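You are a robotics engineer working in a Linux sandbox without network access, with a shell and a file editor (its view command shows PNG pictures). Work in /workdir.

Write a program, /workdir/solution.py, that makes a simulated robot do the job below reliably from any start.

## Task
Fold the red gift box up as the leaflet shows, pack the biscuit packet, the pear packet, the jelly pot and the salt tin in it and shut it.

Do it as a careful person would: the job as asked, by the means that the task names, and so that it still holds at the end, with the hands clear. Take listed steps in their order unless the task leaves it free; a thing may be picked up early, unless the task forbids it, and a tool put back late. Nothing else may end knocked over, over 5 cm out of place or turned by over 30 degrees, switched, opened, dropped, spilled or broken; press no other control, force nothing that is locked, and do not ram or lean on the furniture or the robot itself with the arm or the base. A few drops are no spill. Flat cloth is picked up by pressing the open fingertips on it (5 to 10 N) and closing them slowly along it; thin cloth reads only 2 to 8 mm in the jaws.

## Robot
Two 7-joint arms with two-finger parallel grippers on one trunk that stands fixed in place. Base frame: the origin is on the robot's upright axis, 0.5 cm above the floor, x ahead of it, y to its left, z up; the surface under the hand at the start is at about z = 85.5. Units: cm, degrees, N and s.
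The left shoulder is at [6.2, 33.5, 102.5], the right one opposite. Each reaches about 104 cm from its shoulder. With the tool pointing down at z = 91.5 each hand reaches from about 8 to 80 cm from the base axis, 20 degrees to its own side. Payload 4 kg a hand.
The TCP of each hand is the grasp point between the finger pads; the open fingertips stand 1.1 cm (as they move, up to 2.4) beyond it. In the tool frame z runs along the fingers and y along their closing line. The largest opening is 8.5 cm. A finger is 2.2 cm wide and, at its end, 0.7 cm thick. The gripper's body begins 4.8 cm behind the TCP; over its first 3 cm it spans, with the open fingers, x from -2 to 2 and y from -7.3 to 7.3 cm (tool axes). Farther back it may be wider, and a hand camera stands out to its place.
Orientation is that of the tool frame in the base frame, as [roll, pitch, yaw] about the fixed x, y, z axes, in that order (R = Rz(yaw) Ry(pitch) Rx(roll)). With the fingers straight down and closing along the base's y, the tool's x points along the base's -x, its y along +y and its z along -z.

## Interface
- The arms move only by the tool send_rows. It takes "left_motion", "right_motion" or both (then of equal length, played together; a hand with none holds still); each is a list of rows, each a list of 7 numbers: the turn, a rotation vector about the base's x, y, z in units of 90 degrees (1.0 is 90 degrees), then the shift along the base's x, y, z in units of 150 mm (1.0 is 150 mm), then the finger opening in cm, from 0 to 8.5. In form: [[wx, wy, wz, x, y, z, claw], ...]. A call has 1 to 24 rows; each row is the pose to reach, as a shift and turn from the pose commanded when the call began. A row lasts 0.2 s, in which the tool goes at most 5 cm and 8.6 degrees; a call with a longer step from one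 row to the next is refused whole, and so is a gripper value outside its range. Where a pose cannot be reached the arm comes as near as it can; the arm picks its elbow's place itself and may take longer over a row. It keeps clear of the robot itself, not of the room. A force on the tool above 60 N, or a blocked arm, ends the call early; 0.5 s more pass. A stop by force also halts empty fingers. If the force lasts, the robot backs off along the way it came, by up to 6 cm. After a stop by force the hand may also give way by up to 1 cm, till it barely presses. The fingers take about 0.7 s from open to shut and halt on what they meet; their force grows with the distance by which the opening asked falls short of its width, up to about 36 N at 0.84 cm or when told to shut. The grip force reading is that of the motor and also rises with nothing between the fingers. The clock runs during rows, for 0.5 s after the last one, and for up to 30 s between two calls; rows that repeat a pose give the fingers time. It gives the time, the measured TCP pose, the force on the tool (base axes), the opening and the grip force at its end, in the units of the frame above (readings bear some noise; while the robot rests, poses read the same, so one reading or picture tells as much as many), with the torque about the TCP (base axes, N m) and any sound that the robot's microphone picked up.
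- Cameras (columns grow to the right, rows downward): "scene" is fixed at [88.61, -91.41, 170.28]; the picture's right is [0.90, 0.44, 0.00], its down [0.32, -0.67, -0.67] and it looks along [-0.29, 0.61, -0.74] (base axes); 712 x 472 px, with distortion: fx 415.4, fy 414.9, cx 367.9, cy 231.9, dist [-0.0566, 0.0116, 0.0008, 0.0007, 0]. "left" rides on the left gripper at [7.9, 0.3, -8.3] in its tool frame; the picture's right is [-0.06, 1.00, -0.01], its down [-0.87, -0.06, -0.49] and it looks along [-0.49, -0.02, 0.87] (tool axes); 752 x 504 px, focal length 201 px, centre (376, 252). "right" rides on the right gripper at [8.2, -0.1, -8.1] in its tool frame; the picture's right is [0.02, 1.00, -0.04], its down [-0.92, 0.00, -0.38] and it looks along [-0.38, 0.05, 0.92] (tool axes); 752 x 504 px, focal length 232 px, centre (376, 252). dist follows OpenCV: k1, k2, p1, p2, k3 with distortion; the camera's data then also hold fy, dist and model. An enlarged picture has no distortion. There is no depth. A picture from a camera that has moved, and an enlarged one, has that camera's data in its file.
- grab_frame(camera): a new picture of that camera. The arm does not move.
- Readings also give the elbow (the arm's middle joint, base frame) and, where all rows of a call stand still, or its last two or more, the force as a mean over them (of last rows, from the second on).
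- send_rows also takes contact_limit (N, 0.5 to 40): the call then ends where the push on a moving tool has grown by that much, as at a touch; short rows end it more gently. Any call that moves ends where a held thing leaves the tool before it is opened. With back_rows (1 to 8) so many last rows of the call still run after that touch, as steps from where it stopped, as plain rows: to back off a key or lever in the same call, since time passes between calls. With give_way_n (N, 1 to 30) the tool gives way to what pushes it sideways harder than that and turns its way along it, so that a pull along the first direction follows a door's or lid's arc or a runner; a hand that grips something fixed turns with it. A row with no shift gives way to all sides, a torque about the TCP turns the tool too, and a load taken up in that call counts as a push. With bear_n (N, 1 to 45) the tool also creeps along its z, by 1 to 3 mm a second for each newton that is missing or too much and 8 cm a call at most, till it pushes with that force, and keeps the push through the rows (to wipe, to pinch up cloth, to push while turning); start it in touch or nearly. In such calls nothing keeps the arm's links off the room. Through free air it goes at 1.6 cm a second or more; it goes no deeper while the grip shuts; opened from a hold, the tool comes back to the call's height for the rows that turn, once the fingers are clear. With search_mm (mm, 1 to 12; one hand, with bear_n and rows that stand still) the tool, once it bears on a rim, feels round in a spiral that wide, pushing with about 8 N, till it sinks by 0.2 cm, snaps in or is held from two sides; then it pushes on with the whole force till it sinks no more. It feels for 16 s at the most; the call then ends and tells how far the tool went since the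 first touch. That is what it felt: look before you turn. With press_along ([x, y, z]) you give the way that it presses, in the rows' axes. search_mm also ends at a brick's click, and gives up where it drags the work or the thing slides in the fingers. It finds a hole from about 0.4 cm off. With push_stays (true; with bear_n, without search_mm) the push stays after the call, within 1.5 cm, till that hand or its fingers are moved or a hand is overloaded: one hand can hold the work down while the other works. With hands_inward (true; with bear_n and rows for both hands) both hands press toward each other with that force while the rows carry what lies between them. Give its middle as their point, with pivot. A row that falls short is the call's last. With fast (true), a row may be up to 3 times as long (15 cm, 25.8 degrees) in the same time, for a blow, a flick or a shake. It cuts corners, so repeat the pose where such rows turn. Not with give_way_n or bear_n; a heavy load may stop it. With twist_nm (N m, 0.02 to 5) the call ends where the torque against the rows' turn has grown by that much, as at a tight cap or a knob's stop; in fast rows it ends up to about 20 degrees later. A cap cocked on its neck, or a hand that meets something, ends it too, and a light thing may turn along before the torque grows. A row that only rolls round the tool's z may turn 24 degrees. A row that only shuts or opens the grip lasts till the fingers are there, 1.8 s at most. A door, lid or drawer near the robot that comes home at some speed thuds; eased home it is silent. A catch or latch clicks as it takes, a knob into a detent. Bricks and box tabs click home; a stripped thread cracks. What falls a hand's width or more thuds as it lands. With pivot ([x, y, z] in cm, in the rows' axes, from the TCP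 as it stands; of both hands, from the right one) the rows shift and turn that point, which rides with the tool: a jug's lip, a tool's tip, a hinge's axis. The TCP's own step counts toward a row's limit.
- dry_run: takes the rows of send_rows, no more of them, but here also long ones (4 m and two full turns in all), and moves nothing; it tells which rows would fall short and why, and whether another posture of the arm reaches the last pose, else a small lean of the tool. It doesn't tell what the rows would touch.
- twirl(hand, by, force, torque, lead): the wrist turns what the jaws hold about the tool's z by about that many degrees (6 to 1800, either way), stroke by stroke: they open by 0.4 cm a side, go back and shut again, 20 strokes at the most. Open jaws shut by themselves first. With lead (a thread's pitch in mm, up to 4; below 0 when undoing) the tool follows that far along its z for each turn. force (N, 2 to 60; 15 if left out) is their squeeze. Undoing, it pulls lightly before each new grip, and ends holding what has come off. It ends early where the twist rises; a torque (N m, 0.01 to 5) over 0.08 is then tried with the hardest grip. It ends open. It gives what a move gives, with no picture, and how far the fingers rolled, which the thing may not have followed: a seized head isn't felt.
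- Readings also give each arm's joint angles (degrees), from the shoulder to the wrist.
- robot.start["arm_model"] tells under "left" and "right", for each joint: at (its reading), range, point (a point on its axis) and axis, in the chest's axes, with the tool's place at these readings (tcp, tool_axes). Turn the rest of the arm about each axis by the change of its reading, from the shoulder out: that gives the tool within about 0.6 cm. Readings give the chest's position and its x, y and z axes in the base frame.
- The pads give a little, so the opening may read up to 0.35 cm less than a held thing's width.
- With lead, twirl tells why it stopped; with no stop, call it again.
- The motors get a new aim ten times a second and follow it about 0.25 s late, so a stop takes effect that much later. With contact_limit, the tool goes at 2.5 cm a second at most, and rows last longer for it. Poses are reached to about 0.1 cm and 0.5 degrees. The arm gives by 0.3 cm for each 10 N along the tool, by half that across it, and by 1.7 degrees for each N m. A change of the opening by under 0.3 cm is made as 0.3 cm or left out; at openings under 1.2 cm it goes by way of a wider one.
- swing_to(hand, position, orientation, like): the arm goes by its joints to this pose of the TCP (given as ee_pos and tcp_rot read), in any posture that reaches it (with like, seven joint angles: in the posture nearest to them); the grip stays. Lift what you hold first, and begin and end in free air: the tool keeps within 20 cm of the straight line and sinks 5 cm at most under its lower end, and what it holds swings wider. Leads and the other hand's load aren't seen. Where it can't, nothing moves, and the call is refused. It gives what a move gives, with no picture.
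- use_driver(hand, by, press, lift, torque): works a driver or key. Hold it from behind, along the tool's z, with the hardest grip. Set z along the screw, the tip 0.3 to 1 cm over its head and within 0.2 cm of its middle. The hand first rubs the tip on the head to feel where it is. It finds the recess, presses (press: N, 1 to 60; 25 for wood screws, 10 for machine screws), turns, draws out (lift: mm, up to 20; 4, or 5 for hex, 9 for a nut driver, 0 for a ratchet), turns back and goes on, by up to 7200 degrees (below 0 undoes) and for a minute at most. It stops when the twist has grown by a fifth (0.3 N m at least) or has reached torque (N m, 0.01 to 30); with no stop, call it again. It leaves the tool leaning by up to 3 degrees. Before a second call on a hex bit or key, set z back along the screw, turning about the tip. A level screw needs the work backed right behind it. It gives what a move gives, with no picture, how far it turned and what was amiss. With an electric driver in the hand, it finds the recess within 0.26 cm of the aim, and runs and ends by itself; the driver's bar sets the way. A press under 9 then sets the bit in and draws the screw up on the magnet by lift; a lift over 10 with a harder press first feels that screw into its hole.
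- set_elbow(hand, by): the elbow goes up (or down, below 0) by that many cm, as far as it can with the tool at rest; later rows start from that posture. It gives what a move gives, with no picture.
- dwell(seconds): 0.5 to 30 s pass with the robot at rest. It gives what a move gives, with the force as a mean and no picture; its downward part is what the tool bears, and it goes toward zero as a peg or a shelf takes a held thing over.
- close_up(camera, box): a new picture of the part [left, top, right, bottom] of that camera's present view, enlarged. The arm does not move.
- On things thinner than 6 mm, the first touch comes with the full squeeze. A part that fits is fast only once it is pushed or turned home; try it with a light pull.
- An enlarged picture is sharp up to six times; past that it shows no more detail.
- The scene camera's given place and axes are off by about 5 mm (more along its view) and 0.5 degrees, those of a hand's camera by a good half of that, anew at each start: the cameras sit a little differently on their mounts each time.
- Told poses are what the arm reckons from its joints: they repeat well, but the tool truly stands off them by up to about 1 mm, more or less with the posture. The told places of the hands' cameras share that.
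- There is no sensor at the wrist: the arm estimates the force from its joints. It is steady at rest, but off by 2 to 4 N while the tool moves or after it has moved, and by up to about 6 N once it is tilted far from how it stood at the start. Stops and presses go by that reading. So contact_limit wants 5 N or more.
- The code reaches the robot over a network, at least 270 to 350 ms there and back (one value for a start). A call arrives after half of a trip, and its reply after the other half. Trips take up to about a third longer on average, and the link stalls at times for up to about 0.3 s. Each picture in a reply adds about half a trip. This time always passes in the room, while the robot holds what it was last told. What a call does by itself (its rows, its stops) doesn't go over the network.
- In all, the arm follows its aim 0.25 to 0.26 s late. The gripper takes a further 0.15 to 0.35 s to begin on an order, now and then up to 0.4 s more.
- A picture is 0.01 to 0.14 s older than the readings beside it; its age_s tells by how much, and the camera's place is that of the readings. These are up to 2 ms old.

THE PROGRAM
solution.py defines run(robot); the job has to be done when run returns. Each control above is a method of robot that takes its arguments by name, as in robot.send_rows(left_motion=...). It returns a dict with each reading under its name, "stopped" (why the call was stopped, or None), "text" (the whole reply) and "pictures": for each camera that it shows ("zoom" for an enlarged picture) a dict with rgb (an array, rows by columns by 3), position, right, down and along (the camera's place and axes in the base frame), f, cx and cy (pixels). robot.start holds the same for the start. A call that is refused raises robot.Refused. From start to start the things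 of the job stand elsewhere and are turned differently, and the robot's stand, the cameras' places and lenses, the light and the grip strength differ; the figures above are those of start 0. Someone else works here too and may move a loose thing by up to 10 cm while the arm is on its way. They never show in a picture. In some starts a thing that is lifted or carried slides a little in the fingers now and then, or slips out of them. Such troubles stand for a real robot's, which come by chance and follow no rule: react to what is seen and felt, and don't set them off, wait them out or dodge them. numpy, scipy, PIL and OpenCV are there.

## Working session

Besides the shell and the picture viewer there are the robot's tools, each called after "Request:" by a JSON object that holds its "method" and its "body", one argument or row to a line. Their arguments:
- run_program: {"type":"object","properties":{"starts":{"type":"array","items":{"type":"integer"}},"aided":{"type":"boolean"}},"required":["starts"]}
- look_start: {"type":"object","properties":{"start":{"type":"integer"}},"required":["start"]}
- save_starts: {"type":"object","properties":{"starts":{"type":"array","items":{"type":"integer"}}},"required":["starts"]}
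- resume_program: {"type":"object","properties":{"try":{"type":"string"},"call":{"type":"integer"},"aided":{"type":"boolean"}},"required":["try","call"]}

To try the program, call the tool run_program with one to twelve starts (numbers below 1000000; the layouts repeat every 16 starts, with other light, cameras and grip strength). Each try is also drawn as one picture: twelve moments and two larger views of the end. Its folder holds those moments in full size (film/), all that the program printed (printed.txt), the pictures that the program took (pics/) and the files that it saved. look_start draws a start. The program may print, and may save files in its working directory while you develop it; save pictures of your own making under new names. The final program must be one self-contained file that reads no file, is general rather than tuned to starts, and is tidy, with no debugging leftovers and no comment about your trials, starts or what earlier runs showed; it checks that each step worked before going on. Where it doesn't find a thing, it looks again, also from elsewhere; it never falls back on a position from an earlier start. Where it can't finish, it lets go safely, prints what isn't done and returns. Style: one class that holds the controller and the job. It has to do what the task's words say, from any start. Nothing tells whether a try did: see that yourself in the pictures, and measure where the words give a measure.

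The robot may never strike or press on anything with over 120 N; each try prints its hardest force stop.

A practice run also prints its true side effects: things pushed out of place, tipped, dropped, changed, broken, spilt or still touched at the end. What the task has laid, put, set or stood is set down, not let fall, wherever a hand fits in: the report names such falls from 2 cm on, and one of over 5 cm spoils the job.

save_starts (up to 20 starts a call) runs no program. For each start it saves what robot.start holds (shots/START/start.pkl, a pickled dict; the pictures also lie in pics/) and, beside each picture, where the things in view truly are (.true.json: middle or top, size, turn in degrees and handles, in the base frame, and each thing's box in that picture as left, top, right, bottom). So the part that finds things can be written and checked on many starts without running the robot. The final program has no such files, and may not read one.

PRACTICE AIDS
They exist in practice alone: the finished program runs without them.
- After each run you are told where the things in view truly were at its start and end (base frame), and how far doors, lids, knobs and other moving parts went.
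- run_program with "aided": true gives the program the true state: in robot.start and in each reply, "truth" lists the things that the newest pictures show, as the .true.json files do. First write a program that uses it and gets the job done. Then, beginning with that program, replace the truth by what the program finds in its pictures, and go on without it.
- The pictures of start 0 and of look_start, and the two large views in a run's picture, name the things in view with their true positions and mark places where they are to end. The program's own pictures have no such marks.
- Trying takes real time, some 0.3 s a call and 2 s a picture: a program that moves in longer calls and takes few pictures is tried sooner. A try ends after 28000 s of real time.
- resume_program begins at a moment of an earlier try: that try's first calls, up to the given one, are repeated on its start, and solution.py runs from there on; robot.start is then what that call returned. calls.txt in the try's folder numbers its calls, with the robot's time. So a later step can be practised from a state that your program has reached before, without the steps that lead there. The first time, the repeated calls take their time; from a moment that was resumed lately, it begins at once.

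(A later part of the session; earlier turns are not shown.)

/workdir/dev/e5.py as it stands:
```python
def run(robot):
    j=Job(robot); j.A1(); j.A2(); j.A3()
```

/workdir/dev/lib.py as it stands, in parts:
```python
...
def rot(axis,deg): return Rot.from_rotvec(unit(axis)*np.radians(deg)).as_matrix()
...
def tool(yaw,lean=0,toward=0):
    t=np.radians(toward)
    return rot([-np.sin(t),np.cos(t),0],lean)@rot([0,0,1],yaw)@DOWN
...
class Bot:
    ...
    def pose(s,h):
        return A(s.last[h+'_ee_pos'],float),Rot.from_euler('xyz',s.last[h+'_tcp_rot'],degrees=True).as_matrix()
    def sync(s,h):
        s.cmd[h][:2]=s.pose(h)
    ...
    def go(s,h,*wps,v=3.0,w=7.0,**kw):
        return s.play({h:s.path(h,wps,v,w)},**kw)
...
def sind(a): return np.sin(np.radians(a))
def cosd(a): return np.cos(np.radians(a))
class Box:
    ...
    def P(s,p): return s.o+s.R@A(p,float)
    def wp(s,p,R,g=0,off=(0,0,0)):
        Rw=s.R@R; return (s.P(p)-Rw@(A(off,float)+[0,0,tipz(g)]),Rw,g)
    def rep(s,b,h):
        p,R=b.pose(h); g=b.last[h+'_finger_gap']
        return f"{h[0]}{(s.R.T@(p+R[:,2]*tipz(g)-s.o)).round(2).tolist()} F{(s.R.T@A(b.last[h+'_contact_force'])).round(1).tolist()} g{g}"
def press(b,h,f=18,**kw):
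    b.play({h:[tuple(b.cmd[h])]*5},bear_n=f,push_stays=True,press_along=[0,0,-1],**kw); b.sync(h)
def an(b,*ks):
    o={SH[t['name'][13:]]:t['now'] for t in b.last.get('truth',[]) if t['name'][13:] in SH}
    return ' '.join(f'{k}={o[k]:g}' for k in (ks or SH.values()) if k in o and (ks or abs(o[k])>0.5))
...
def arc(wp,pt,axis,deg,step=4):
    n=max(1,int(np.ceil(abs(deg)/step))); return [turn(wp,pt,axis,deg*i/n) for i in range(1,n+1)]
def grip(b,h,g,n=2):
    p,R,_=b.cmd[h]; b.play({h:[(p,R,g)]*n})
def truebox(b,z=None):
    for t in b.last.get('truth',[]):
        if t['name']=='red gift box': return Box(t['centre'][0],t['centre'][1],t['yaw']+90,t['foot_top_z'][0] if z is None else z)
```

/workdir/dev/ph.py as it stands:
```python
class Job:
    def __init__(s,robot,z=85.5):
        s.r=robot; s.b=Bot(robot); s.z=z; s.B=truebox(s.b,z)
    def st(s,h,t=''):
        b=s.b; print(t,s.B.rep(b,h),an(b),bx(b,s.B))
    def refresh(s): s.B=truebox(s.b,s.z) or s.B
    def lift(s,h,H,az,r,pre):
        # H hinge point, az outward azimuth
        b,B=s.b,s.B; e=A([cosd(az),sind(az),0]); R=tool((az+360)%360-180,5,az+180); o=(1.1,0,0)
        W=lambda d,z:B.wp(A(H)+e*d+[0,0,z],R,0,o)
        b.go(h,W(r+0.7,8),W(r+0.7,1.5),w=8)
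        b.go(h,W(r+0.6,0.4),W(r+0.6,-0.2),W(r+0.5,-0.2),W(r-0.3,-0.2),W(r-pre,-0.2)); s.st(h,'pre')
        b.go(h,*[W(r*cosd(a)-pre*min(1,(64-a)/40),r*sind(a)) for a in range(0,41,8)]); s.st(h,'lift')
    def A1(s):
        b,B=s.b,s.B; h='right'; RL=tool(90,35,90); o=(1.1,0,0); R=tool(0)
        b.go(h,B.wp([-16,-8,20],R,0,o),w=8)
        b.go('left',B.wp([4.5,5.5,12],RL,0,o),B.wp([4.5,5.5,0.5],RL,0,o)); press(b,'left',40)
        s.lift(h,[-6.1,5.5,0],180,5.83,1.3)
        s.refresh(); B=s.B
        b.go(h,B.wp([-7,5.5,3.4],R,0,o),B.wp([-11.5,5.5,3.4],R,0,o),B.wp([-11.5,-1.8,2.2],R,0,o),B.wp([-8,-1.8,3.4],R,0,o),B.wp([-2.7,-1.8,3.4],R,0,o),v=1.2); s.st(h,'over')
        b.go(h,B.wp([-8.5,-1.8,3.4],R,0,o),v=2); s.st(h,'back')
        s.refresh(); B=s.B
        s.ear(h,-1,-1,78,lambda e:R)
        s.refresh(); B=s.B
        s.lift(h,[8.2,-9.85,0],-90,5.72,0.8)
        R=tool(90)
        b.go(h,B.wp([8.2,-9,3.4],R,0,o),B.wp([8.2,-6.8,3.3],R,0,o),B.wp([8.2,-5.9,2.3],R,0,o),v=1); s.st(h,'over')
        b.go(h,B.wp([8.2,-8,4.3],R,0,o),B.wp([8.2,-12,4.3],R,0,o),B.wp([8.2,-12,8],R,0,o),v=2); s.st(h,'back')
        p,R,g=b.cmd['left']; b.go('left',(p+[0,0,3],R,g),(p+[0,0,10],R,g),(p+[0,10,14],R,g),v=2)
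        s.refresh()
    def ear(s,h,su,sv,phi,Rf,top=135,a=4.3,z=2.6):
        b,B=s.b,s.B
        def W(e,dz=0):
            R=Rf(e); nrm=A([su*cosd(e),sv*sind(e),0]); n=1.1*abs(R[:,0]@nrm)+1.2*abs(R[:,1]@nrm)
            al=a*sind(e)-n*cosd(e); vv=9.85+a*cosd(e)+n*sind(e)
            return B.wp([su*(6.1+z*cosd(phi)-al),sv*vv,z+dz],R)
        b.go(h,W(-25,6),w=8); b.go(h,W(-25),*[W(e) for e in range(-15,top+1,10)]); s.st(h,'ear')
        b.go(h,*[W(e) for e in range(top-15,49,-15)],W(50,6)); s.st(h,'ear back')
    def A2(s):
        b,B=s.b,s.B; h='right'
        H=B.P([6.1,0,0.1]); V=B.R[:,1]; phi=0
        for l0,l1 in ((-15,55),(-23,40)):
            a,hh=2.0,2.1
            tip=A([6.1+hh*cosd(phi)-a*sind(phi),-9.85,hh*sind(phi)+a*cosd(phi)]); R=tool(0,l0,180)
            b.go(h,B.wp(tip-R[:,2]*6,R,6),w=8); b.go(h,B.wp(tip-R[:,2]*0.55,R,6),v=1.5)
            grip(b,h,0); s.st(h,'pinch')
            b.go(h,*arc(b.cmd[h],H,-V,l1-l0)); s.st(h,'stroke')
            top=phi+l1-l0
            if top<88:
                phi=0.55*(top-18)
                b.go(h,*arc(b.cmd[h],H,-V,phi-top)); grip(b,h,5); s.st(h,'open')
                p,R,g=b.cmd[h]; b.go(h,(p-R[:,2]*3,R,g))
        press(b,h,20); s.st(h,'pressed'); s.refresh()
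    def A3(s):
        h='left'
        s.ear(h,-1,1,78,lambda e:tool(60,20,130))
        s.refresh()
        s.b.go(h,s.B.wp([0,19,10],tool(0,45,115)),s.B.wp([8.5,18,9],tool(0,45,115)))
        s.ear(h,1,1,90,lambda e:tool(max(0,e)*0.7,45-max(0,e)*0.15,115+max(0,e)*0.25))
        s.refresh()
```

Request:
{"method": "run_program", "body": {
  "starts": [0],
  "aided": true
}}

```text
start 0: the program ran to its end; ended at 117 s after 38 calls; force stops 0; side effects: gift box right back ear is still touched; picture: runs/023_start0/film.png
truly, at the start (base frame, cm): red gift box middle [51.0, -11.0, 85.6], turned -90.0 degrees; biscuit packet middle [57.9, 25.7, 88.0], turned 13.0 degrees; red gift box inside top [51.4, -11.0, 85.7], turned -90.0 degrees; pear packet middle [58.0, 16.9, 87.9], turned 37.0 degrees; jelly pot middle [49.5, 16.2, 88.5], turned 45.0 degrees; salt tin middle [47.8, 25.2, 88.0], turned 12.0 degrees; red gift box front wall middle [42.0, -11.0, 85.6], turned to 0.0 degrees (shut 90.0, open 0.0); red gift box left front ear middle [42.2, 1.6, 85.6], turned to -0.0 degrees (shut 90.0, open 0.0); red gift box right front ear middle [42.1, -23.5, 85.6], turned to -0.0 degrees (shut 90.0, open 0.0); red gift box left outer wall middle [51.1, 2.0, 85.6], turned to 0.0 degrees (shut 90.0, open 0.0); red gift box right outer wall middle [50.9, -24.0, 85.6], turned to 0.0 degrees (shut 90.0, open 0.0); red gift box left wall top middle [51.1, 5.1, 85.6], turned to 0.0 degrees (shut 90.0, open 0.0); red gift box right wall top middle [50.9, -27.1, 85.6], turned to 0.0 degrees (shut 90.0, open 0.0); red gift box left inner wall middle [51.1, 8.2, 85.6], turned to 0.0 degrees (shut 90.0, open 0.0); red gift box back wall middle [60.0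, -11.1, 85.6], turned to -0.0 degrees (shut 90.0, open 0.0); red gift box right inner wall middle [50.9, -30.2, 85.6], turned to 0.0 degrees (shut 90.0, open 0.0)
truly, at the end (base frame, cm): red gift box middle [51.6, -11.3, 85.6], turned -91.0 degrees; biscuit packet middle [57.9, 25.7, 88.0], turned 13.0 degrees; red gift box inside top [52.0, -11.3, 85.7], turned -91.0 degrees; pear packet middle [58.0, 16.9, 87.9], turned 37.0 degrees; jelly pot middle [49.5, 16.2, 88.5], turned 45.0 degrees; salt tin middle [47.8, 25.2, 88.0], turned 12.0 degrees; red gift box right back ear middle [54.7, -21.2, 88.3], turned to 91.0 degrees (shut 90.0, open 0.0); red gift box right outer wall middle [51.4, -24.3, 85.7], turned to 1.0 degrees (shut 90.0, open 0.0); red gift box left lid wing middle [58.0, 0.0, 97.6], turned to -9.9 degrees (shut 90.0, open 0.0); red gift box right wall top middle [51.3, -27.5, 85.7], turned to 0.0 degrees (shut 90.0, open 0.0); red gift box left back ear middle [55.1, -1.6, 88.3], turned to 91.2 degrees (shut 90.0, open 0.0); red gift box right lid wing middle [57.3, -22.9, 97.6], turned to 0.0 degrees (shut 90.0, open 0.0); red gift box left wall top middle [51.8, 4.8, 85.6], turned to 1.0 degrees (shut 90.0, open 0.0); red gift box left outer wall middle [51.8, 1.7, 85.6], turned to -0.0 degrees (shut 90.0, open 0.0); red gift box left inner wall middle [51.9, 7.9, 85.7], turned to 0.8 degrees (shut 90.0, open 0.0); red gift box right inner wall middle [51.2, -30.5, 85.8], turned to 0.0 degrees (shut 90.0, open 0.0)
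truly, parts that move: red gift box front wall turns from 90 (shut) to 0 (open) degrees: 0 at the start, 0 to 0.2 on the way, 0.1 at the end; red gift box left front ear turns from 90 (shut) to 0 (open) degrees: -0 at the start, -0 to -0 on the way, -0 at the end; red gift box right front ear turns from 90 (shut) to 0 (open) degrees: -0 at the start, -0 to 0.2 on the way, 0.1 at the end; red gift box left outer wall turns from 90 (shut) to 0 (open) degrees: 0 at the start, -3.6 to 0 on the way, -0 at the end; red gift box right outer wall turns from 90 (shut) to 0 (open) degrees: 0 at the start, 0 to 1 on the way, 1 at the end; red gift box left wall top turns from 90 (shut) to 0 (open) degrees: 0 at the start, 0 to 2.8 on the way, 1 at the end; red gift box right wall top turns from 90 (shut) to 0 (open) degrees: 0 at the start, 0 to 0 on the way, 0 at the end; red gift box left inner wall turns from 90 (shut) to 0 (open) degrees: 0 at the start, 0 to 0.9 on the way, 0.8 at the end
pre r[-12.51, 5.58, 0.1] F[-13.1, -1.8, 7.3] g0.0  box[0.4, -0.1, 0.1] -1 t0
lift r[-10.91, 5.5, 3.84] F[1.0, 1.0, 0.6] g0.0  box[0.5, -0.1, 0.1] -1 t0
over r[-3.85, -1.78, 3.44] F[-1.7, 0.5, 0.2] g0.0  box[0.0, 0.0, 0.1] 0 t0
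back r[-9.57, -1.82, 3.3] F[0.6, -0.2, 0.0] g0.0  box[0.0, 0.0, 0.1] 0 t0
ear r[-2.42, -7.89, 2.54] F[0.2, 0.2, 2.1] g0.0  box[0.0, 0.0, 0.1] 0 t0
ear back r[-4.36, -13.83, 8.65] F[0.4, 1.2, 0.3] g0.0  box[0.0, 0.0, 0.1] 0 t0
pre r[8.3, -16.66, 0.1] F[-2.3, -10.7, 7.4] g0.0  box[0.0, 0.0, 0.1] 0 t0
lift r[8.3, -15.19, 3.99] F[-0.4, -4.5, 3.9] g0.0 RBE=42.8 box[0.0, 0.0, 0.1] 0 t0
over r[8.23, -6.94, 2.3] F[-0.9, 1.6, 1.3] g0.0 RBE=152.6 box[0.0, 0.0, 0.1] 0 t0
back r[8.2, -13.05, 7.99] F[0.5, 0.0, 0.0] g0.0 RBE=78 box[0.0, 0.0, 0.1] 0 t0
pinch r[8.21, -9.82, 2.0] F[1.0, 0.6, 0.7] g0.22 RBE=89.9 box[0.0, 0.0, 0.1] 0 t0
stroke r[5.02, -9.81, 2.78] F[-0.2, -1.0, 1.0] g0.22 BW=69.5 RBE=89.5 box[-0.0, 0.1, 0.1] 0 t0
open r[6.97, -9.83, 3.15] F[1.0, 0.0, 1.6] g5.08 BW=26.7 RBE=78.1 box[0.0, 0.0, 0.1] 0 t0
pinch r[7.0, -9.86, 2.78] F[2.0, 0.5, 2.2] g0.22 BW=26.4 RBE=90 box[-0.1, -0.0, 0.1] 0 t0
stroke r[4.14, -9.78, 2.19] F[-0.2, 0.5, 2.4] g0.22 BW=89.3 RBE=89.3 box[0.1, 0.1, 0.1] -1 t0
pressed r[4.17, -9.79, 2.17] F[-7.8, -0.2, 21.3] g0.22 BW=90.5 RBE=89.3 box[0.2, 0.2, 0.1] -1 t0
ear l[-2.34, 8.12, 0.25] F[-0.2, 2.8, 8.7] g0.0 BW=91 RBE=84.3 box[1.2, 0.3, 0.1] -5 t0
ear back l[-4.33, 13.75, 5.86] F[1.2, 0.9, -0.9] g0.0 BW=91.1 RBE=84.1 box[1.2, 0.4, 0.1] -5 t0
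ear l[2.06, 8.26, 0.38] F[-2.7, 6.6, 11.9] g0.0 BW=91.2 LBE=129.8 RBE=92.3 RO=0.7 LT=1.2 LI=0.9 LW=-16.4 box[-0.8, -1.6, 0.1] 6 t0
ear back l[3.58, 13.63, 5.88] F[2.0, 0.7, 1.4] g0.0 LBE=91.2 RBE=91 RO=1 LT=1 LI=0.8 LW=-9.9 box[-0.9, -1.0, 0.1] 6 t0
```

```bash
cd /workdir && python3 - <<'EOF'
s=open('dev/ph.py').read()
old=s[s.index("        b.go(h,W(r+0.7,8)"):s.index("    def A1(s):")]
new='''        b.go(h,W(r+0.7,8),w=8)
        for k in range(5):
            b.go(h,W(r+0.7,2),W(r+0.6,0.4),W(r+0.6,-0.2),W(r+0.5,-0.2),W(r-0.3,-0.2),W(r-0.8,-0.2)); d=0.8
            for i in range(4):
                f=(B.R@e)@b.last[h+'_contact_force']
                if f>pre-2: break
                d+=(pre-f)/14; b.go(h,W(r-d,-0.2))
            s.st(h,'pre')
            shift=r-(B.R@e)@(b.pose(h)[0]-W(0,0)[0]); d-=shift
            b.go(h,*[W(r*cosd(a)-shift-d*min(1,(64-a)/40),r*sind(a)) for a in range(0,41,8)]); s.st(h,'lift')
            if (B.R@e)@b.last[h+'_contact_force']>2.5: return
'''
s=s.replace(old,new).replace("180,5.83,1.3)","180,5.83,18)").replace("-90,5.72,0.8)","-90,5.72,11)")
s=s.replace("p,R,g=b.cmd['left']; b.go('left',(p+[0,0,3],R,g),(p+[0,0,10],R,g),(p+[0,10,14],R,g),v=2)","p,R,g=b.cmd['left']; b.go('left',(p+[0,0,4],R,g),(p+[0,0,12],R,g),(p+[0,10,16],R,g),v=2); b.sync('left')")
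s=s.replace("def __init__(s,robot,z=85.5):\n        s.r=robot; s.b=Bot(robot); s.z=z; s.B=truebox(s.b,z)","def __init__(s,robot,z=None):\n        s.r=robot; s.b=Bot(robot); s.B=truebox(s.b,z); s.z=s.B.o[2]")
open('dev/ph.py','w').write(s)
EOF
cat dev/lib.py dev/ph.py dev/e5.py > solution.py
```

```text
(no output)
```

Request:
{"method": "run_program", "body": {
  "starts": [0],
  "aided": true
}}

```text
start 0: the program ran to its end; ended at 133 s after 49 calls; force stops 0; side effects: gift box right back ear is still touched; picture: runs/024_start0/film.png
truly, at the start (base frame, cm): red gift box middle [51.0, -11.0, 85.6], turned -90.0 degrees; biscuit packet middle [57.9, 25.7, 88.0], turned 13.0 degrees; red gift box inside top [51.4, -11.0, 85.7], turned -90.0 degrees; pear packet middle [58.0, 16.9, 87.9], turned 37.0 degrees; jelly pot middle [49.5, 16.2, 88.5], turned 45.0 degrees; salt tin middle [47.8, 25.2, 88.0], turned 12.0 degrees; red gift box front wall middle [42.0, -11.0, 85.6], turned to 0.0 degrees (shut 90.0, open 0.0); red gift box left front ear middle [42.2, 1.6, 85.6], turned to -0.0 degrees (shut 90.0, open 0.0); red gift box right front ear middle [42.1, -23.5, 85.6], turned to -0.0 degrees (shut 90.0, open 0.0); red gift box left outer wall middle [51.1, 2.0, 85.6], turned to 0.0 degrees (shut 90.0, open 0.0); red gift box right outer wall middle [50.9, -24.0, 85.6], turned to 0.0 degrees (shut 90.0, open 0.0); red gift box left wall top middle [51.1, 5.1, 85.6], turned to 0.0 degrees (shut 90.0, open 0.0); red gift box right wall top middle [50.9, -27.1, 85.6], turned to 0.0 degrees (shut 90.0, open 0.0); red gift box left inner wall middle [51.1, 8.2, 85.6], turned to 0.0 degrees (shut 90.0, open 0.0); red gift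 box back wall middle [60.0, -11.1, 85.6], turned to -0.0 degrees (shut 90.0, open 0.0); red gift box right inner wall middle [50.9, -30.2, 85.6], turned to 0.0 degrees (shut 90.0, open 0.0)
truly, at the end (base frame, cm): red gift box middle [51.7, -10.9, 85.6], turned -91.0 degrees; biscuit packet middle [57.9, 25.7, 88.0], turned 13.0 degrees; red gift box inside top [52.1, -10.9, 85.7], turned -91.0 degrees; pear packet middle [58.0, 16.9, 87.9], turned 37.0 degrees; jelly pot middle [49.5, 16.2, 88.5], turned 45.0 degrees; salt tin middle [47.8, 25.2, 88.0], turned 12.0 degrees; red gift box right back ear middle [56.4, -20.9, 89.3], turned to 89.2 degrees (shut 90.0, open 0.0); red gift box right outer wall middle [51.5, -23.9, 85.6], turned to 0.3 degrees (shut 90.0, open 0.0); red gift box right front ear middle [46.5, -21.8, 89.2], turned to 66.2 degrees (shut 90.0, open 0.0); red gift box right wall top middle [51.5, -27.1, 85.6], turned to -0.0 degrees (shut 90.0, open 0.0); red gift box left lid wing middle [63.1, 0.3, 96.4], turned to -0.6 degrees (shut 90.0, open 0.0); red gift box left back ear middle [59.2, 1.5, 88.1], turned to -1.4 degrees (shut 90.0, open 0.0); red gift box right inner wall middle [51.4, -30.2, 85.7], turned to -0.0 degrees (shut 90.0, open 0.0); red gift box left wall top middle [51.9, 5.2, 85.6], turned to -0.0 degrees (shut 90.0, open 0.0); red gift box left outer wall middle [51.9, 2.1, 85.6], turned to 0.2 degrees (shut 90.0, open 0.0); red gift box back wall middle [59.0, -11.0, 88.2], turned to 64.7 degrees (shut 90.0, open 0.0)
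truly, parts that move: red gift box front wall turns from 90 (shut) to 0 (open) degrees: 0 at the start, 0 to 136.7 on the way, 69.7 at the end; red gift box left front ear turns from 90 (shut) to 0 (open) degrees: -0 at the start, -0 to 135.6 on the way, 96.8 at the end; red gift box right front ear turns from 90 (shut) to 0 (open) degrees: -0 at the start, -0 to 131.2 on the way, 66.2 at the end; red gift box left outer wall turns from 90 (shut) to 0 (open) degrees: 0 at the start, 0 to 0.3 on the way, 0.2 at the end; red gift box right outer wall turns from 90 (shut) to 0 (open) degrees: 0 at the start, 0 to 0.5 on the way, 0.3 at the end; red gift box left wall top turns from 90 (shut) to 0 (open) degrees: 0 at the start, 0 to 0 on the way, -0 at the end; red gift box right wall top turns from 90 (shut) to 0 (open) degrees: 0 at the start, 0 to 0 on the way, -0 at the end; red gift box left inner wall turns from 90 (shut) to 0 (open) degrees: 0 at the start, 0 to 0 on the way, -0 at the end
pre r[-12.15, 5.55, 0.11] F[-16.1, -0.4, 9.7] g0.0  box[0.7, -0.1, 0.1] -1 t0
lift r[-10.14, 5.51, 3.78] F[-0.3, 0.2, -0.7] g0.0  box[0.8, -0.1, 0.1] -1 t0
pre r[-12.06, 5.6, 0.11] F[-17.1, 0.2, 11.4] g0.0  box[0.8, -0.1, 0.1] -1 t0
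lift r[-10.0, 5.53, 3.83] F[1.0, -0.3, -0.3] g0.0 FW=2.1 box[0.9, -0.1, 0.1] -1 t0
pre r[-12.0, 5.6, 0.11] F[-17.5, -2.9, 12.2] g0.0 FW=2 box[0.9, -0.1, 0.1] -1 t0
lift r[-10.31, 5.62, 3.81] F[-6.7, 1.4, 2.6] g0.0 FW=45.9 box[0.9, -0.1, 0.1] -1 t0
over r[-3.77, -1.77, 3.41] F[-1.4, 0.8, 3.1] g0.0 FW=136.7 box[0.0, 0.0, 0.1] 0 t0
back r[-9.6, -1.77, 3.4] F[1.4, 0.6, -0.5] g0.0 FW=69.5 box[0.0, 0.0, 0.1] 0 t0
ear r[-2.42, -7.93, 2.59] F[1.0, -0.3, 1.1] g0.0 FW=70.5 RFE=131.2 box[0.0, -0.1, 0.1] 0 t0
ear back r[-4.4, -13.88, 8.61] F[0.0, -0.2, 0.0] g0.0 FW=66.6 RFE=66.6 box[0.0, -0.1, 0.1] 0 t0
pre r[8.35, -16.56, 0.1] F[-0.9, -10.7, 7.0] g0.0 FW=66.6 box[0.0, 0.0, 0.1] 0 t0
lift r[8.33, -15.12, 3.96] F[-1.2, -6.0, 4.8] g0.0 FW=66.6 RBE=42.4 box[0.0, 0.0, 0.1] 0 t0
over r[8.25, -6.94, 2.28] F[0.1, -1.2, 0.7] g0.0 FW=66.6 RBE=152.2 box[0.0, 0.0, 0.1] 0 t0
back r[8.24, -13.12, 7.98] F[1.0, 0.4, 0.4] g0.0 FW=66.6 RBE=77.8 box[0.0, 0.0, 0.1] 0 t0
pinch r[8.25, -9.86, 2.0] F[-0.3, 0.2, 0.0] g0.22 RFE=66.5 RBE=90 box[-0.1, 0.0, 0.1] 0 t0
stroke r[5.05, -9.79, 3.5] F[2.1, -0.8, 19.6] g0.22 BW=64.8 RFE=66.5 RBE=89.7 box[-0.1, 0.1, 0.5] 0 t3
open r[6.97, -9.85, 3.1] F[-1.0, 0.0, 0.5] g5.0 BW=25.3 RFE=66.2 RBE=77.8 box[0.5, -0.1, 2.7] 0 t25
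pinch r[7.05, -9.9, 2.76] F[1.2, 1.4, 0.8] g0.22 BW=25.3 RFE=66.2 RBE=90 box[0.5, -0.1, 2.7] 0 t25
stroke r[4.15, -9.82, 2.27] F[-1.0, -0.5, 4.7] g0.22 FW=66.5 BW=63 RFE=66.2 RBE=89.5 box[0.0, 0.1, 0.1] 0 t0
pressed r[4.11, -9.82, 2.22] F[-7.6, -0.8, 20.1] g0.22 FW=66.5 BW=64.2 RFE=66.2 RBE=89.3 box[0.1, 0.1, 0.1] 0 t0
ear l[-2.57, 7.78, 2.58] F[0.0, 0.5, 1.0] g0.0 FW=69.7 BW=64.3 LFE=135.6 RFE=66.2 RBE=88.3 box[0.2, 0.1, 0.1] -2 t0
ear back l[-4.23, 13.73, 8.68] F[-0.7, -1.4, 1.0] g0.0 BW=64.4 LFE=68.8 RFE=66.2 RBE=88.5 box[0.2, 0.1, 0.1] -1 t0
ear l[2.07, 7.87, 2.62] F[1.1, -0.6, 0.7] g0.0 BW=64.7 LFE=96.8 RFE=66.2 LBE=-1.4 RBE=89.1 box[0.0, 0.0, 0.1] 0 t0
ear back l[3.69, 13.62, 8.67] F[2.4, -1.1, 2.6] g0.0 BW=64.7 RFE=66.2 LBE=-1.4 RBE=89.2 LW=-0.6 box[0.0, 0.0, 0.1] 0 t0
```

```bash
cd /workdir && cat > dev/e6.py <<'EOF'
def run(robot):
    j=Job(robot); b,B=j.b,j.B; h='right'; o=(1.1,0,0); R=tool(0)
    j.st(h,'start')
    for d in (0,0,0,0,3,10,30,0,0):
        b.go(h,B.wp([-2.7,-1.8,3.4],R,0,o),v=1.2); s=an(b,'FW')
        if d: b.last=robot.dwell(seconds=d)
        b.go(h,B.wp([-8.5,-1.8,3.4],R,0,o),v=1.2); print(d,s,an(b,'FW'))
    b.last=robot.dwell(seconds=30); print(an(b,'FW'))
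    b.go(h,B.wp([-8.5,-1.8,8],R,0,o),B.wp([-3,-1.8,8],R,0,o),B.wp([-3,-1.8,4],R,0,o))
    o=(-1.1,0,0)
    for a in (50,35,20,5):
        W=lambda a:B.wp([-6.1-4.5*cosd(a),-1.8,4.5*sind(a)+0.2],R,0,o)
        b.go(h,*[W(x) for x in range(85,a-1,-5)]); s=an(b,'FW')+B.rep(b,h)
        b.go(h,*[W(x) for x in range(a,91,5)]); print(a,s,an(b,'FW'))
EOF
cat dev/lib.py dev/ph.py dev/e6.py > solution.py; sed -n 14,24p runs/024_start0/calls.txt
```

```text
14 37.6 s send_rows
15 38.7 s send_rows
16 39.7 s send_rows
17 41.8 s send_rows
18 47.2 s send_rows
19 48.7 s send_rows
20 50.6 s send_rows
21 55.1 s send_rows
22 57.6 s send_rows
23 60.8 s send_rows
24 63.1 s send_rows
```

Request:
{"method": "resume_program", "body": {
  "try": "024_start0",
  "call": 19,
  "aided": true
}}

```text
start 0: the program ran to its end; ended at 189 s after 31 calls; force stops 0; side effects: gift box is still touched; picture: runs/025_start0/film.png
truly, at the start (base frame, cm): red gift box middle [51.0, -11.0, 85.6], turned -90.0 degrees; biscuit packet middle [57.9, 25.7, 88.0], turned 13.0 degrees; red gift box inside top [51.4, -11.0, 85.7], turned -90.0 degrees; pear packet middle [58.0, 16.9, 87.9], turned 37.0 degrees; jelly pot middle [49.5, 16.2, 88.5], turned 45.0 degrees; salt tin middle [47.8, 25.2, 88.0], turned 12.0 degrees; red gift box front wall middle [42.0, -11.0, 85.6], turned to 0.0 degrees (shut 90.0, open 0.0); red gift box left front ear middle [42.2, 1.6, 85.6], turned to -0.0 degrees (shut 90.0, open 0.0); red gift box right front ear middle [42.1, -23.5, 85.6], turned to -0.0 degrees (shut 90.0, open 0.0); red gift box left outer wall middle [51.1, 2.0, 85.6], turned to 0.0 degrees (shut 90.0, open 0.0); red gift box right outer wall middle [50.9, -24.0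, 85.6], turned to 0.0 degrees (shut 90.0, open 0.0); red gift box left wall top middle [51.1, 5.1, 85.6], turned to 0.0 degrees (shut 90.0, open 0.0); red gift box right wall top middle [50.9, -27.1, 85.6], turned to 0.0 degrees (shut 90.0, open 0.0); red gift box left inner wall middle [51.1, 8.2, 85.6], turned to 0.0 degrees (shut 90.0, open 0.0); red gift box back wall middle [60.0, -11.1, 85.6], turned to -0.0 degrees (shut 90.0, open 0.0); red gift box right inner wall middle [50.9, -30.2, 85.6], turned to 0.0 degrees (shut 90.0, open 0.0)
truly, at the end (base frame, cm): red gift box middle [51.9, -11.3, 85.6], turned -91.0 degrees; biscuit packet middle [57.9, 25.7, 88.0], turned 13.0 degrees; red gift box inside top [52.3, -11.3, 85.7], turned -91.0 degrees; pear packet middle [58.0, 16.9, 87.9], turned 37.0 degrees; jelly pot middle [49.5, 16.2, 88.5], turned 45.0 degrees; salt tin middle [47.8, 25.2, 88.0], turned 12.0 degrees; red gift box front wall middle [43.3, -11.2, 87.0], turned to 29.1 degrees (shut 90.0, open 0.0); red gift box back wall middle [60.9, -11.4, 85.6], turned to 0.0 degrees (shut 90.0, open 0.0); red gift box left back ear middle [60.9, 1.2, 85.6], turned to 0.0 degrees (shut 90.0, open 0.0); red gift box left outer wall middle [52.1, 1.7, 85.6], turned to 0.0 degrees (shut 90.0, open 0.0); red gift box left wall top middle [52.1, 4.9, 85.6], turned to -0.0 degrees (shut 90.0, open 0.0); red gift box right front ear middle [43.3, -23.7, 86.9], turned to -0.2 degrees (shut 90.0, open 0.0); red gift box left inner wall middle [52.1, 8.0, 85.6], turned to -0.0 degrees (shut 90.0, open 0.0); red gift box right outer wall middle [51.8, -24.2, 85.6], turned to 0.0 degrees (shut 90.0, open 0.0); red gift box left front ear middle [43.5, 1.4,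 86.9], turned to -0.2 degrees (shut 90.0, open 0.0); red gift box left lid wing middle [70.1, 0.0, 85.6], turned to 0.0 degrees (shut 90.0, open 0.0)
truly, parts that move: red gift box front wall turns from 90 (shut) to 0 (open) degrees: 0 at the start, 0 to 137.6 on the way, 29.1 at the end; red gift box left front ear turns from 90 (shut) to 0 (open) degrees: -0 at the start, -1 to -0 on the way, -0.2 at the end; red gift box right front ear turns from 90 (shut) to 0 (open) degrees: -0 at the start, -1 to -0 on the way, -0.2 at the end; red gift box left outer wall turns from 90 (shut) to 0 (open) degrees: 0 at the start, 0 to 0 on the way, 0 at the end; red gift box right outer wall turns from 90 (shut) to 0 (open) degrees: 0 at the start, 0 to 0 on the way, 0 at the end; red gift box left wall top turns from 90 (shut) to 0 (open) degrees: 0 at the start, 0 to 0 on the way, -0 at the end; red gift box right wall top turns from 90 (shut) to 0 (open) degrees: 0 at the start, 0 to 0 on the way, 0 at the end; red gift box left inner wall turns from 90 (shut) to 0 (open) degrees: 0 at the start, 0 to 0 on the way, -0 at the end
start r[-9.61, -1.75, 3.4] F[1.4, 0.6, -0.5] g0.0 FW=69.5 box[0.0, 0.0, 0.1] 0 t0
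0 FW=137.1 FW=73.1
0 FW=137.2 FW=75.5
0 FW=137.1 FW=77
0 FW=137.5 FW=78.3
3 FW=137.4 FW=80.9
10 FW=136.8 FW=81.3
30 FW=137.5 FW=81.6
0 FW=137.6 FW=81.6
0 FW=137 FW=81.6
FW=81.6
50 FW=49.9r[-7.8, -1.83, 3.65] F[1.2, 0.1, 1.9] g0.0 FW=65.3
35 FW=35.2r[-8.64, -1.81, 2.8] F[0.4, -0.6, 2.2] g0.0 FW=60.1
20 FW=20.3r[-9.15, -1.78, 1.77] F[0.6, 2.2, 0.8] g0.0 FW=44.7
5 FW=4.9r[-9.44, -1.81, 0.59] F[0.7, 0.7, 0.5] g0.0 FW=29.1
```

```bash
cd /workdir && cat > dev/e4.py <<'EOF'
def run(robot):
    j=Job(robot); b=j.b; B0=j.B; h='right'; rng=np.random.default_rng(0)
    RL=tool(90,35,90); o=(1.1,0,0); r=5.83
    b.go(h,B0.wp([-16,-8,20],tool(0),0,o),w=8)
    res={}
    for rep in range(8):
      for lean in (0,6,12,18):
        j.refresh(); B=j.B
        b.go('left',B.wp([4.5,5.5,6],RL,0,o),B.wp([4.5,5.5,0.5],RL,0,o)); press(b,'left',40)
        for pre in rng.permutation([11,15,20]):
            j.refresh(); B=j.B; v=5.5+rng.uniform(-.5,.5); dy=rng.uniform(-1.5,1.5)
            R=tool(dy,lean,0); W=lambda d,z:B.wp([-6.1-d,v,z],R,0,o)
            b.go(h,W(r+0.7,2),W(r+0.6,0.4),W(r+0.6,-0.2),W(r+0.5,-0.2),W(r-0.2,-0.2),W(r-0.5,-0.2)); d=0.5
            for i in range(4):
                f=-b.last[h+'_contact_force'][0]
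                if f>pre-1.5: break
                d+=(pre-f)/14; b.go(h,W(r-d,-0.2))
            b.go(h,*[W(r*cosd(a)-d,r*sind(a)) for a in range(0,17,4)])
            a=float(an(b,'FW')[3:] or -1)
            res.setdefault((lean,int(pre)),[]).append(round(a))
            b.go(h,W(r+1.5,2))
        j.refresh(); p,R,g=b.cmd['left']; d=B0.o-j.B.o
        b.go(h,B0.wp([-14,5,4],tool(0),0,o))
        b.go('left',(p+d*1.3,R,g),(p+d*1.3,R,g),(p+d*1.3+[0,0,6],R,g),v=1); b.sync('left')
    for k in sorted(res): print(k,res[k])
EOF
cat dev/lib.py dev/ph.py dev/e4.py > solution.py
```

```text
(no output)
```

Request:
{"method": "run_program", "body": {
  "starts": [0],
  "aided": true
}}

```text
start 0: the program ran to its end; ended at 891 s after 563 calls; force stops 0; side effects: none; picture: runs/026_start0/film.png
truly, at the start (base frame, cm): red gift box middle [51.0, -11.0, 85.6], turned -90.0 degrees; biscuit packet middle [57.9, 25.7, 88.0], turned 13.0 degrees; red gift box inside top [51.4, -11.0, 85.7], turned -90.0 degrees; pear packet middle [58.0, 16.9, 87.9], turned 37.0 degrees; jelly pot middle [49.5, 16.2, 88.5], turned 45.0 degrees; salt tin middle [47.8, 25.2, 88.0], turned 12.0 degrees; red gift box front wall middle [42.0, -11.0, 85.6], turned to 0.0 degrees (shut 90.0, open 0.0); red gift box left front ear middle [42.2, 1.6, 85.6], turned to -0.0 degrees (shut 90.0, open 0.0); red gift box right front ear middle [42.1, -23.5, 85.6], turned to -0.0 degrees (shut 90.0, open 0.0); red gift box left outer wall middle [51.1, 2.0, 85.6], turned to 0.0 degrees (shut 90.0, open 0.0); red gift box right outer wall middle [50.9, -24.0, 85.6], turned to 0.0 degrees (shut 90.0, open 0.0); red gift box left wall top middle [51.1, 5.1, 85.6],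 turned to 0.0 degrees (shut 90.0, open 0.0); red gift box right wall top middle [50.9, -27.1, 85.6], turned to 0.0 degrees (shut 90.0, open 0.0); red gift box left inner wall middle [51.1, 8.2, 85.6], turned to 0.0 degrees (shut 90.0, open 0.0); red gift box back wall middle [60.0, -11.1, 85.6], turned to -0.0 degrees (shut 90.0, open 0.0); red gift box right inner wall middle [50.9, -30.2, 85.6], turned to 0.0 degrees (shut 90.0, open 0.0)
truly, at the end (base frame, cm): red gift box middle [50.3, -10.8, 85.6], turned -92.0 degrees; biscuit packet middle [57.9, 25.7, 88.0], turned 13.0 degrees; red gift box inside top [50.7, -10.9, 85.7], turned -92.0 degrees; pear packet middle [58.0, 16.9, 87.9], turned 37.0 degrees; jelly pot middle [49.5, 16.2, 88.5], turned 45.0 degrees; salt tin middle [47.8, 25.2, 88.0], turned 12.0 degrees; red gift box front wall middle [41.3, -10.5, 85.6], turned to 0.1 degrees (shut 90.0, open 0.0); red gift box back wall middle [59.3, -11.2, 85.6], turned to 0.0 degrees (shut 90.0, open 0.0); red gift box left outer wall middle [50.8, 2.1, 85.6], turned to 0.0 degrees (shut 90.0, open 0.0); red gift box left back ear middle [59.6, 1.4, 85.6], turned to 0.2 degrees (shut 90.0, open 0.0); red gift box left front ear middle [41.9, 2.0, 85.6], turned to 0.1 degrees (shut 90.0, open 0.0); red gift box left wall top middle [50.9, 5.3, 85.6], turned to -0.0 degrees (shut 90.0, open 0.0); red gift box left inner wall middle [51.0, 8.4, 85.6], turned to 0.0 degrees (shut 90.0, open 0.0); red gift box left lid wing middle [68.8, -0.1, 85.6], turned to 0.0 degrees (shut 90.0, open 0.0); red gift box lid middle [68.2, -11.5, 85.6], turned to -0.0 degrees (shut 90.0, open 0.0); red gift box right front ear middle [40.9, -23.0, 85.6], turned to 0.3 degrees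 (shut 90.0, open 0.0)
truly, parts that move: red gift box front wall turns from 90 (shut) to 0 (open) degrees: 0 at the start, 0 to 14.1 on the way, 0.1 at the end; red gift box left front ear turns from 90 (shut) to 0 (open) degrees: -0 at the start, -0 to 0.1 on the way, 0.1 at the end; red gift box right front ear turns from 90 (shut) to 0 (open) degrees: -0 at the start, -0 to 0.4 on the way, 0.3 at the end; red gift box left outer wall turns from 90 (shut) to 0 (open) degrees: 0 at the start, 0 to 0 on the way, 0 at the end; red gift box right outer wall turns from 90 (shut) to 0 (open) degrees: 0 at the start, 0 to 0 on the way, 0 at the end; red gift box left wall top turns from 90 (shut) to 0 (open) degrees: 0 at the start, 0 to 0 on the way, -0 at the end; red gift box right wall top turns from 90 (shut) to 0 (open) degrees: 0 at the start, 0 to 0 on the way, 0 at the end; red gift box left inner wall turns from 90 (shut) to 0 (open) degrees: 0 at the start, 0 to 0 on the way, 0 at the end
(0, 11) [14, 14, 0, 0, 14, 14, 14, 0]
(0, 15) [14, 13, 13, 13, 13, 13, 14, 13]
(0, 20) [13, 13, 13, 13, 14, 14, 14, 13]
(6, 11) [0, 13, 14, 14, 13, 14, 14, 14]
(6, 15) [13, 13, 13, 13, 13, 14, 13, 0]
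(6, 20) [13, 13, 13, 14, 13, 0, 13, 13]
(12, 11) [14, 0, 14, 14, 14, 0, 0, 0]
(12, 15) [14, 0, 14, 0, 14, 0, 0, 0]
(12, 20) [14, 14, 0, 14, 0, 0, 0, 0]
(18, 11) [0, 0, 0, 0, 0, 0, 0, 0]
(18, 15) [0, 0, 0, 0, 0, 0, 0, 0]
(18, 20) [0, 0, 0, 0, 0, 0, 0, 0]
```

```bash
cd /workdir && python3 - <<'EOF'
s=open('dev/ph.py').read()
s=s.replace("R=tool((az+360)%360-180,5,az+180)","R=tool((az+360)%360-180)").replace("180,5.83,18)","180,5.83,20)").replace("-90,5.72,11)","-90,5.72,12)")
s=s.replace("range(0,41,8)","range(0,41,4)")
s=s.replace("s.st(h,'over')","s.hold(); s.st(h,'over')").replace("s.st(h,'ear')","s.hold(); s.st(h,'ear')")
s=s.replace("    def refresh(s)","    def hold(s,t=8): s.b.last=s.r.dwell(seconds=t)\n    def off(s,h,d=(0,0,0)):\n        b=s.b; p,R,g=b.cmd[h]; b.go(h,(p+[0,0,4],R,g),(p+[0,0,12],R,g),(p+[0,0,16]+d,R,g),v=2); b.sync(h)\n    def refresh(s)")
a=s.index("        p,R,g=b.cmd['left']; b.go('left',(p+[0,0,4]"); e=s.index("\n",a)
s=s[:a]+s[e+1:]
s=s.replace("((-15,55),(-23,40))","((-20,42),(-20,40))").replace("phi=0.55*(top-18)","s.hold(); phi=0.6*top-6")
s=s.replace("            grip(b,h,0); s.st(h,'pinch')\n","            grip(b,h,0); s.st(h,'pinch')\n            if phi: s.off('left',(-3,10,0))\n")
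s+='''    def A4(s):
        b,B=s.b,s.B; h='left'; U=B.R[:,0]; E=B.P([0,-10.05,0])
        R=rot([0,1,0],-10)@tool(-90,45,90); u=1
        b.go(h,B.wp([u,22,12],tool(0,30,130)),B.wp([u,25,9],R),w=8)
        p,Rr,g=b.cmd['right']; b.go('right',(p+[0,0,0.6],Rr,g)); s.st('right','ease')
        b.cmd['right'][0]=p
        b.go('right',*arc(b.cmd['right'],E,U,15,2)); s.st('right','tilt')
        b.go(h,B.wp([u,24,6.5],R),B.wp([u,22,4.5],R),B.wp([u,19,2.8],R),v=1); s.st(h,'under')
        b.go('right',*arc(b.cmd['right'],E,U,-15,2)); s.st('right','untilt')
        press(b,'right',20); s.st('right','press'); s.refresh(); B=s.B
        o=(1.1,0,0)
        b.go(h,*[B.wp([u,10.2+r*cosd(a),r*sind(a)],R,0,o) for r,a in ((8.5,30),(8,40),(7,50),(6,60),(5,70),(5,80),(5,92))],v=1); s.hold(); s.st(h,'up')
        s.r.grab_frame(camera='right')
        b.go(h,*[B.wp([u,10.2+r*cosd(a),r*sind(a)],R,0,o) for r,a in ((6,70),(9,50),(14,40))],v=1); s.st(h,'back')
    def A5(s):
        b,B=s.b,s.B; h='left'; u=1; g=4.2
        def W(v,z,lam,g=g):
            return B.wp([u,v,z],rot([0,1,0],-22)@tool(0,lam,90),g,(0,g/2,0))
        b.go(h,W(21,10,30),w=8)
        b.go(h,W(18,8,30),W(15,9.3,30),W(11.5,9.9,30),v=1); s.st(h,'up')
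        for a in (70,50,30,10,0):
            b.go(h,W(10.4-4*cosd(a),6.0+4*sind(a),30),v=0.7); s.st(h,a)
        s.r.grab_frame(camera='right')
        for lam,z in ((20,4.8),(10,3.7),(0,2.6)):
            b.go(h,W(10.25-g*cosd(lam),z,lam),v=0.5,w=3); s.st(h,lam)
        for gg in (3.4,2.6,1.8,1.2,0.3):
            b.go(h,W(10.25-max(gg,0.5),2.2,0,gg),W(10.25-max(gg,0.5),2.2,0,gg)); s.st(h,gg)
        s.r.grab_frame(camera='right')
        grip(b,h,3); s.st(h,'open')
'''
open('dev/ph.py','w').write(s)
EOF
cat > dev/e5.py <<'EOF'
def run(robot):
    j=Job(robot); j.A1(); j.A2(); j.A3(); j.A4(); j.A5()
EOF
cat dev/lib.py dev/ph.py dev/e5.py > solution.py
```

```text
(no output)
```

Request:
{"method": "run_program", "body": {
  "starts": [0],
  "aided": true
}}

```text
start 0: the program ran to its end; ended at 246 s after 80 calls; force stops 0; side effects: gift box right back ear is still touched; gift box left inner is still touched; picture: runs/027_start0/film.png
truly, at the start (base frame, cm): red gift box middle [51.0, -11.0, 85.6], turned -90.0 degrees; biscuit packet middle [57.9, 25.7, 88.0], turned 13.0 degrees; red gift box inside top [51.4, -11.0, 85.7], turned -90.0 degrees; pear packet middle [58.0, 16.9, 87.9], turned 37.0 degrees; jelly pot middle [49.5, 16.2, 88.5], turned 45.0 degrees; salt tin middle [47.8, 25.2, 88.0], turned 12.0 degrees; red gift box front wall middle [42.0, -11.0, 85.6], turned to 0.0 degrees (shut 90.0, open 0.0); red gift box left front ear middle [42.2, 1.6, 85.6], turned to -0.0 degrees (shut 90.0, open 0.0); red gift box right front ear middle [42.1, -23.5, 85.6], turned to -0.0 degrees (shut 90.0, open 0.0); red gift box left outer wall middle [51.1, 2.0, 85.6], turned to 0.0 degrees (shut 90.0, open 0.0); red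 gift box right outer wall middle [50.9, -24.0, 85.6], turned to 0.0 degrees (shut 90.0, open 0.0); red gift box left wall top middle [51.1, 5.1, 85.6], turned to 0.0 degrees (shut 90.0, open 0.0); red gift box right wall top middle [50.9, -27.1, 85.6], turned to 0.0 degrees (shut 90.0, open 0.0); red gift box left inner wall middle [51.1, 8.2, 85.6], turned to 0.0 degrees (shut 90.0, open 0.0); red gift box back wall middle [60.0, -11.1, 85.6], turned to -0.0 degrees (shut 90.0, open 0.0); red gift box right inner wall middle [50.9, -30.2, 85.6], turned to 0.0 degrees (shut 90.0, open 0.0)
truly, at the end (base frame, cm): red gift box middle [50.5, -12.5, 85.6], turned -79.0 degrees; biscuit packet middle [57.9, 25.7, 88.0], turned 13.0 degrees; red gift box inside top [50.9, -12.4, 85.7], turned -79.0 degrees; pear packet middle [58.0, 16.9, 87.9], turned 37.0 degrees; jelly pot middle [49.5, 16.2, 88.5], turned 45.0 degrees; salt tin middle [47.8, 25.2, 88.0], turned 12.0 degrees; red gift box right back ear middle [55.6, -21.0, 88.3], turned to 101.9 degrees (shut 90.0, open 0.0); red gift box left inner wall middle [48.8, -3.8, 89.0], turned to 118.1 degrees (shut 90.0, open 0.0); red gift box left outer wall middle [48.6, -2.6, 88.5], turned to 89.7 degrees (shut 90.0, open 0.0); red gift box left wall top middle [48.6, -2.8, 91.6], turned to 45.0 degrees (shut 90.0, open 0.0); red gift box left back ear middle [51.9, -2.2, 88.3], turned to 89.6 degrees (shut 90.0, open 0.0); red gift box left front ear middle [44.9, -3.6, 88.7], turned to 89.5 degrees (shut 90.0, open 0.0); red gift box right outer wall middle [53.0, -25.3, 85.8], turned to 3.2 degrees (shut 90.0, open 0.0); red gift box right front ear middle [48.8, -23.4, 88.7], turned to 78.7 degrees (shut 90.0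, open 0.0); red gift box right wall top middle [53.6, -28.3, 86.0], turned to -0.0 degrees (shut 90.0, open 0.0); red gift box right lid wing middle [58.6, -22.6, 97.6], turned to 0.0 degrees (shut 90.0, open 0.0)
truly, parts that move: red gift box front wall turns from 90 (shut) to 0 (open) degrees: 0 at the start, 0 to 136.9 on the way, 77.1 at the end; red gift box left front ear turns from 90 (shut) to 0 (open) degrees: -0 at the start, -0 to 143.5 on the way, 89.5 at the end; red gift box right front ear turns from 90 (shut) to 0 (open) degrees: -0 at the start, -0 to 134.2 on the way, 78.7 at the end; red gift box left outer wall turns from 90 (shut) to 0 (open) degrees: 0 at the start, 0 to 90.5 on the way, 89.7 at the end; red gift box right outer wall turns from 90 (shut) to 0 (open) degrees: 0 at the start, 0 to 15.2 on the way, 3.2 at the end; red gift box left wall top turns from 90 (shut) to 0 (open) degrees: 0 at the start, 0 to 54.5 on the way, 45 at the end; red gift box right wall top turns from 90 (shut) to 0 (open) degrees: 0 at the start, 0 to 0 on the way, -0 at the end; red gift box left inner wall turns from 90 (shut) to 0 (open) degrees: 0 at the start, 0 to 125 on the way, 118.1 at the end
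 LBE=84.5 RBE=100.4 LO=21.8 RO=3.3 LT=8.2 LI=7.5 box[-0.5, 0.2, 0.2] 2 t0
up l[1.18, 10.78, 4.25] F[1.7, 1.7, 2.6] g0.0 LFE=89.8 RFE=78.7 LBE=89.7 RBE=101 LO=90.2 RO=3.3 LT=1.2 LI=1.2 LW=-16.2 box[-0.1, -0.1, 0.1] 1 t0
back l[1.15, 21.64, 8.27] F[2.5, 0.7, 2.4] g0.0 BW=90.6 RFE=78.7 RBE=101.3 RO=3.3 LT=1.2 LI=1.2 LID=-1.4 box[-0.1, -0.1, 0.1] 1 t0
up l[1.41, 13.27, 8.95] F[1.5, 0.2, 2.5] g4.21 RFE=78.7 LBE=89.4 RBE=101.5 LO=83.7 RO=3.3 LT=3 LI=2.6 LW=-16.2 box[-0.1, -0.1, 0.1] 2 t0
70 l[1.4, 10.72, 8.76] F[0.3, 2.3, 2.5] g4.21 RFE=78.7 LBE=90 RBE=101.8 LO=90.4 RO=3.3 LT=12.1 LI=10.5 LW=-16.2 box[-0.1, -0.1, 0.1] 2 t0
50 l[1.34, 9.55, 8.0] F[1.9, 1.5, 2.9] g4.21 LFE=92.8 RFE=78.7 LBE=90 RBE=102 LO=90.5 RO=3.3 LT=28.9 LI=14 LW=-16.2 box[-0.1, -0.2, 0.1] 2 t0
30 l[1.37, 8.65, 7.03] F[2.0, -0.2, 3.9] g4.21 LFE=95.9 RFE=78.7 LBE=90 RBE=102.1 LO=90.4 RO=3.3 LT=48.7 LI=13.8 LW=-16.2 box[-0.1, -0.2, 0.1] 2 t0
10 l[1.45, 8.19, 5.78] F[1.0, 0.1, 5.0] g4.21 LFE=95.4 RFE=78.7 LBE=90.1 RBE=102.1 LO=90.4 RO=3.3 LT=45.7 LI=40.8 LW=-16.2 box[-0.1, -0.2, 0.1] 2 t0
0 l[1.44, 8.12, 5.15] F[0.6, 1.3, 5.6] g4.21 LFE=94.4 RFE=78.7 LBE=90.3 RBE=102.1 LO=90.4 RO=3.3 LT=40.1 LI=58.2 LW=-16.2 box[-0.1, -0.2, 0.1] 2 t0
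20 l[1.2, 8.12, 4.2] F[1.8, -0.7, 4.7] g4.25 LFE=91.5 RFE=78.7 LBE=89.6 RBE=102.1 LO=90 RO=3.3 LT=30.2 LI=86.2 LW=-16.2 box[-0.1, -0.2, 0.1] 2 t0
10 l[1.19, 8.02, 3.56] F[2.2, -2.8, 4.2] g4.25 LFE=90.7 RFE=78.7 LBE=89.6 RBE=102.1 LO=89.9 RO=3.3 LT=26.7 LI=99.2 LW=-16.2 box[-0.1, -0.2, 0.1] 2 t0
0 l[1.08, 8.0, 2.97] F[-1.3, -2.0, 9.1] g4.25 LFE=90.4 RFE=78.7 LBE=89.6 RBE=102.1 LO=89.9 RO=3.3 LT=27.3 LI=106.2 box[-0.1, -0.2, 0.1] 2 t0
3.4 l[1.05, 8.27, 2.44] F[0.1, -4.4, 5.4] g3.67 LFE=89.4 RFE=78.7 LBE=89.6 RBE=102.1 LO=89.5 RO=3.3 LT=30.5 LI=111.7 box[-0.1, -0.2, 0.1] 2 t0
2.6 l[1.08, 8.68, 2.3] F[-0.0, -4.1, 2.9] g2.84 LFE=89.5 RFE=78.7 LBE=89.6 RBE=102.1 LO=89.6 RO=3.3 LT=36.3 LI=115.1 box[-0.1, -0.2, 0.1] 2 t0
1.8 l[1.05, 9.09, 2.23] F[0.3, -3.6, 2.3] g2.05 LFE=89.5 RFE=78.7 LBE=89.6 RBE=102.1 LO=89.8 RO=3.3 LT=41.9 LI=119 box[-0.1, -0.2, 0.1] 2 t0
1.2 l[1.03, 9.47, 2.11] F[0.7, -3.7, 0.9] g1.33 LFE=89.7 RFE=78.7 LBE=89.6 RBE=102.2 LO=89.9 RO=3.3 LT=50.4 LI=120.4 box[-0.1, -0.2, 0.1] 2 t0
0.3 l[1.06, 9.78, 2.1] F[0.4, -3.8, 0.5] g0.68 LFE=90 RFE=78.7 LBE=89.9 RBE=102 LO=90.4 RO=3.3 LT=54.5 LI=125 box[-0.1, -0.1, 0.1] 2 t0
open l[0.98, 9.79, 2.18] F[-0.5, -2.1, 0.2] g2.99 LFE=89.5 RFE=78.7 LBE=89.6 RBE=101.9 LO=89.7 RO=3.2 LT=45.1 LI=118.1 box[-0.1, -0.1, 0.1] 2 t0
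```

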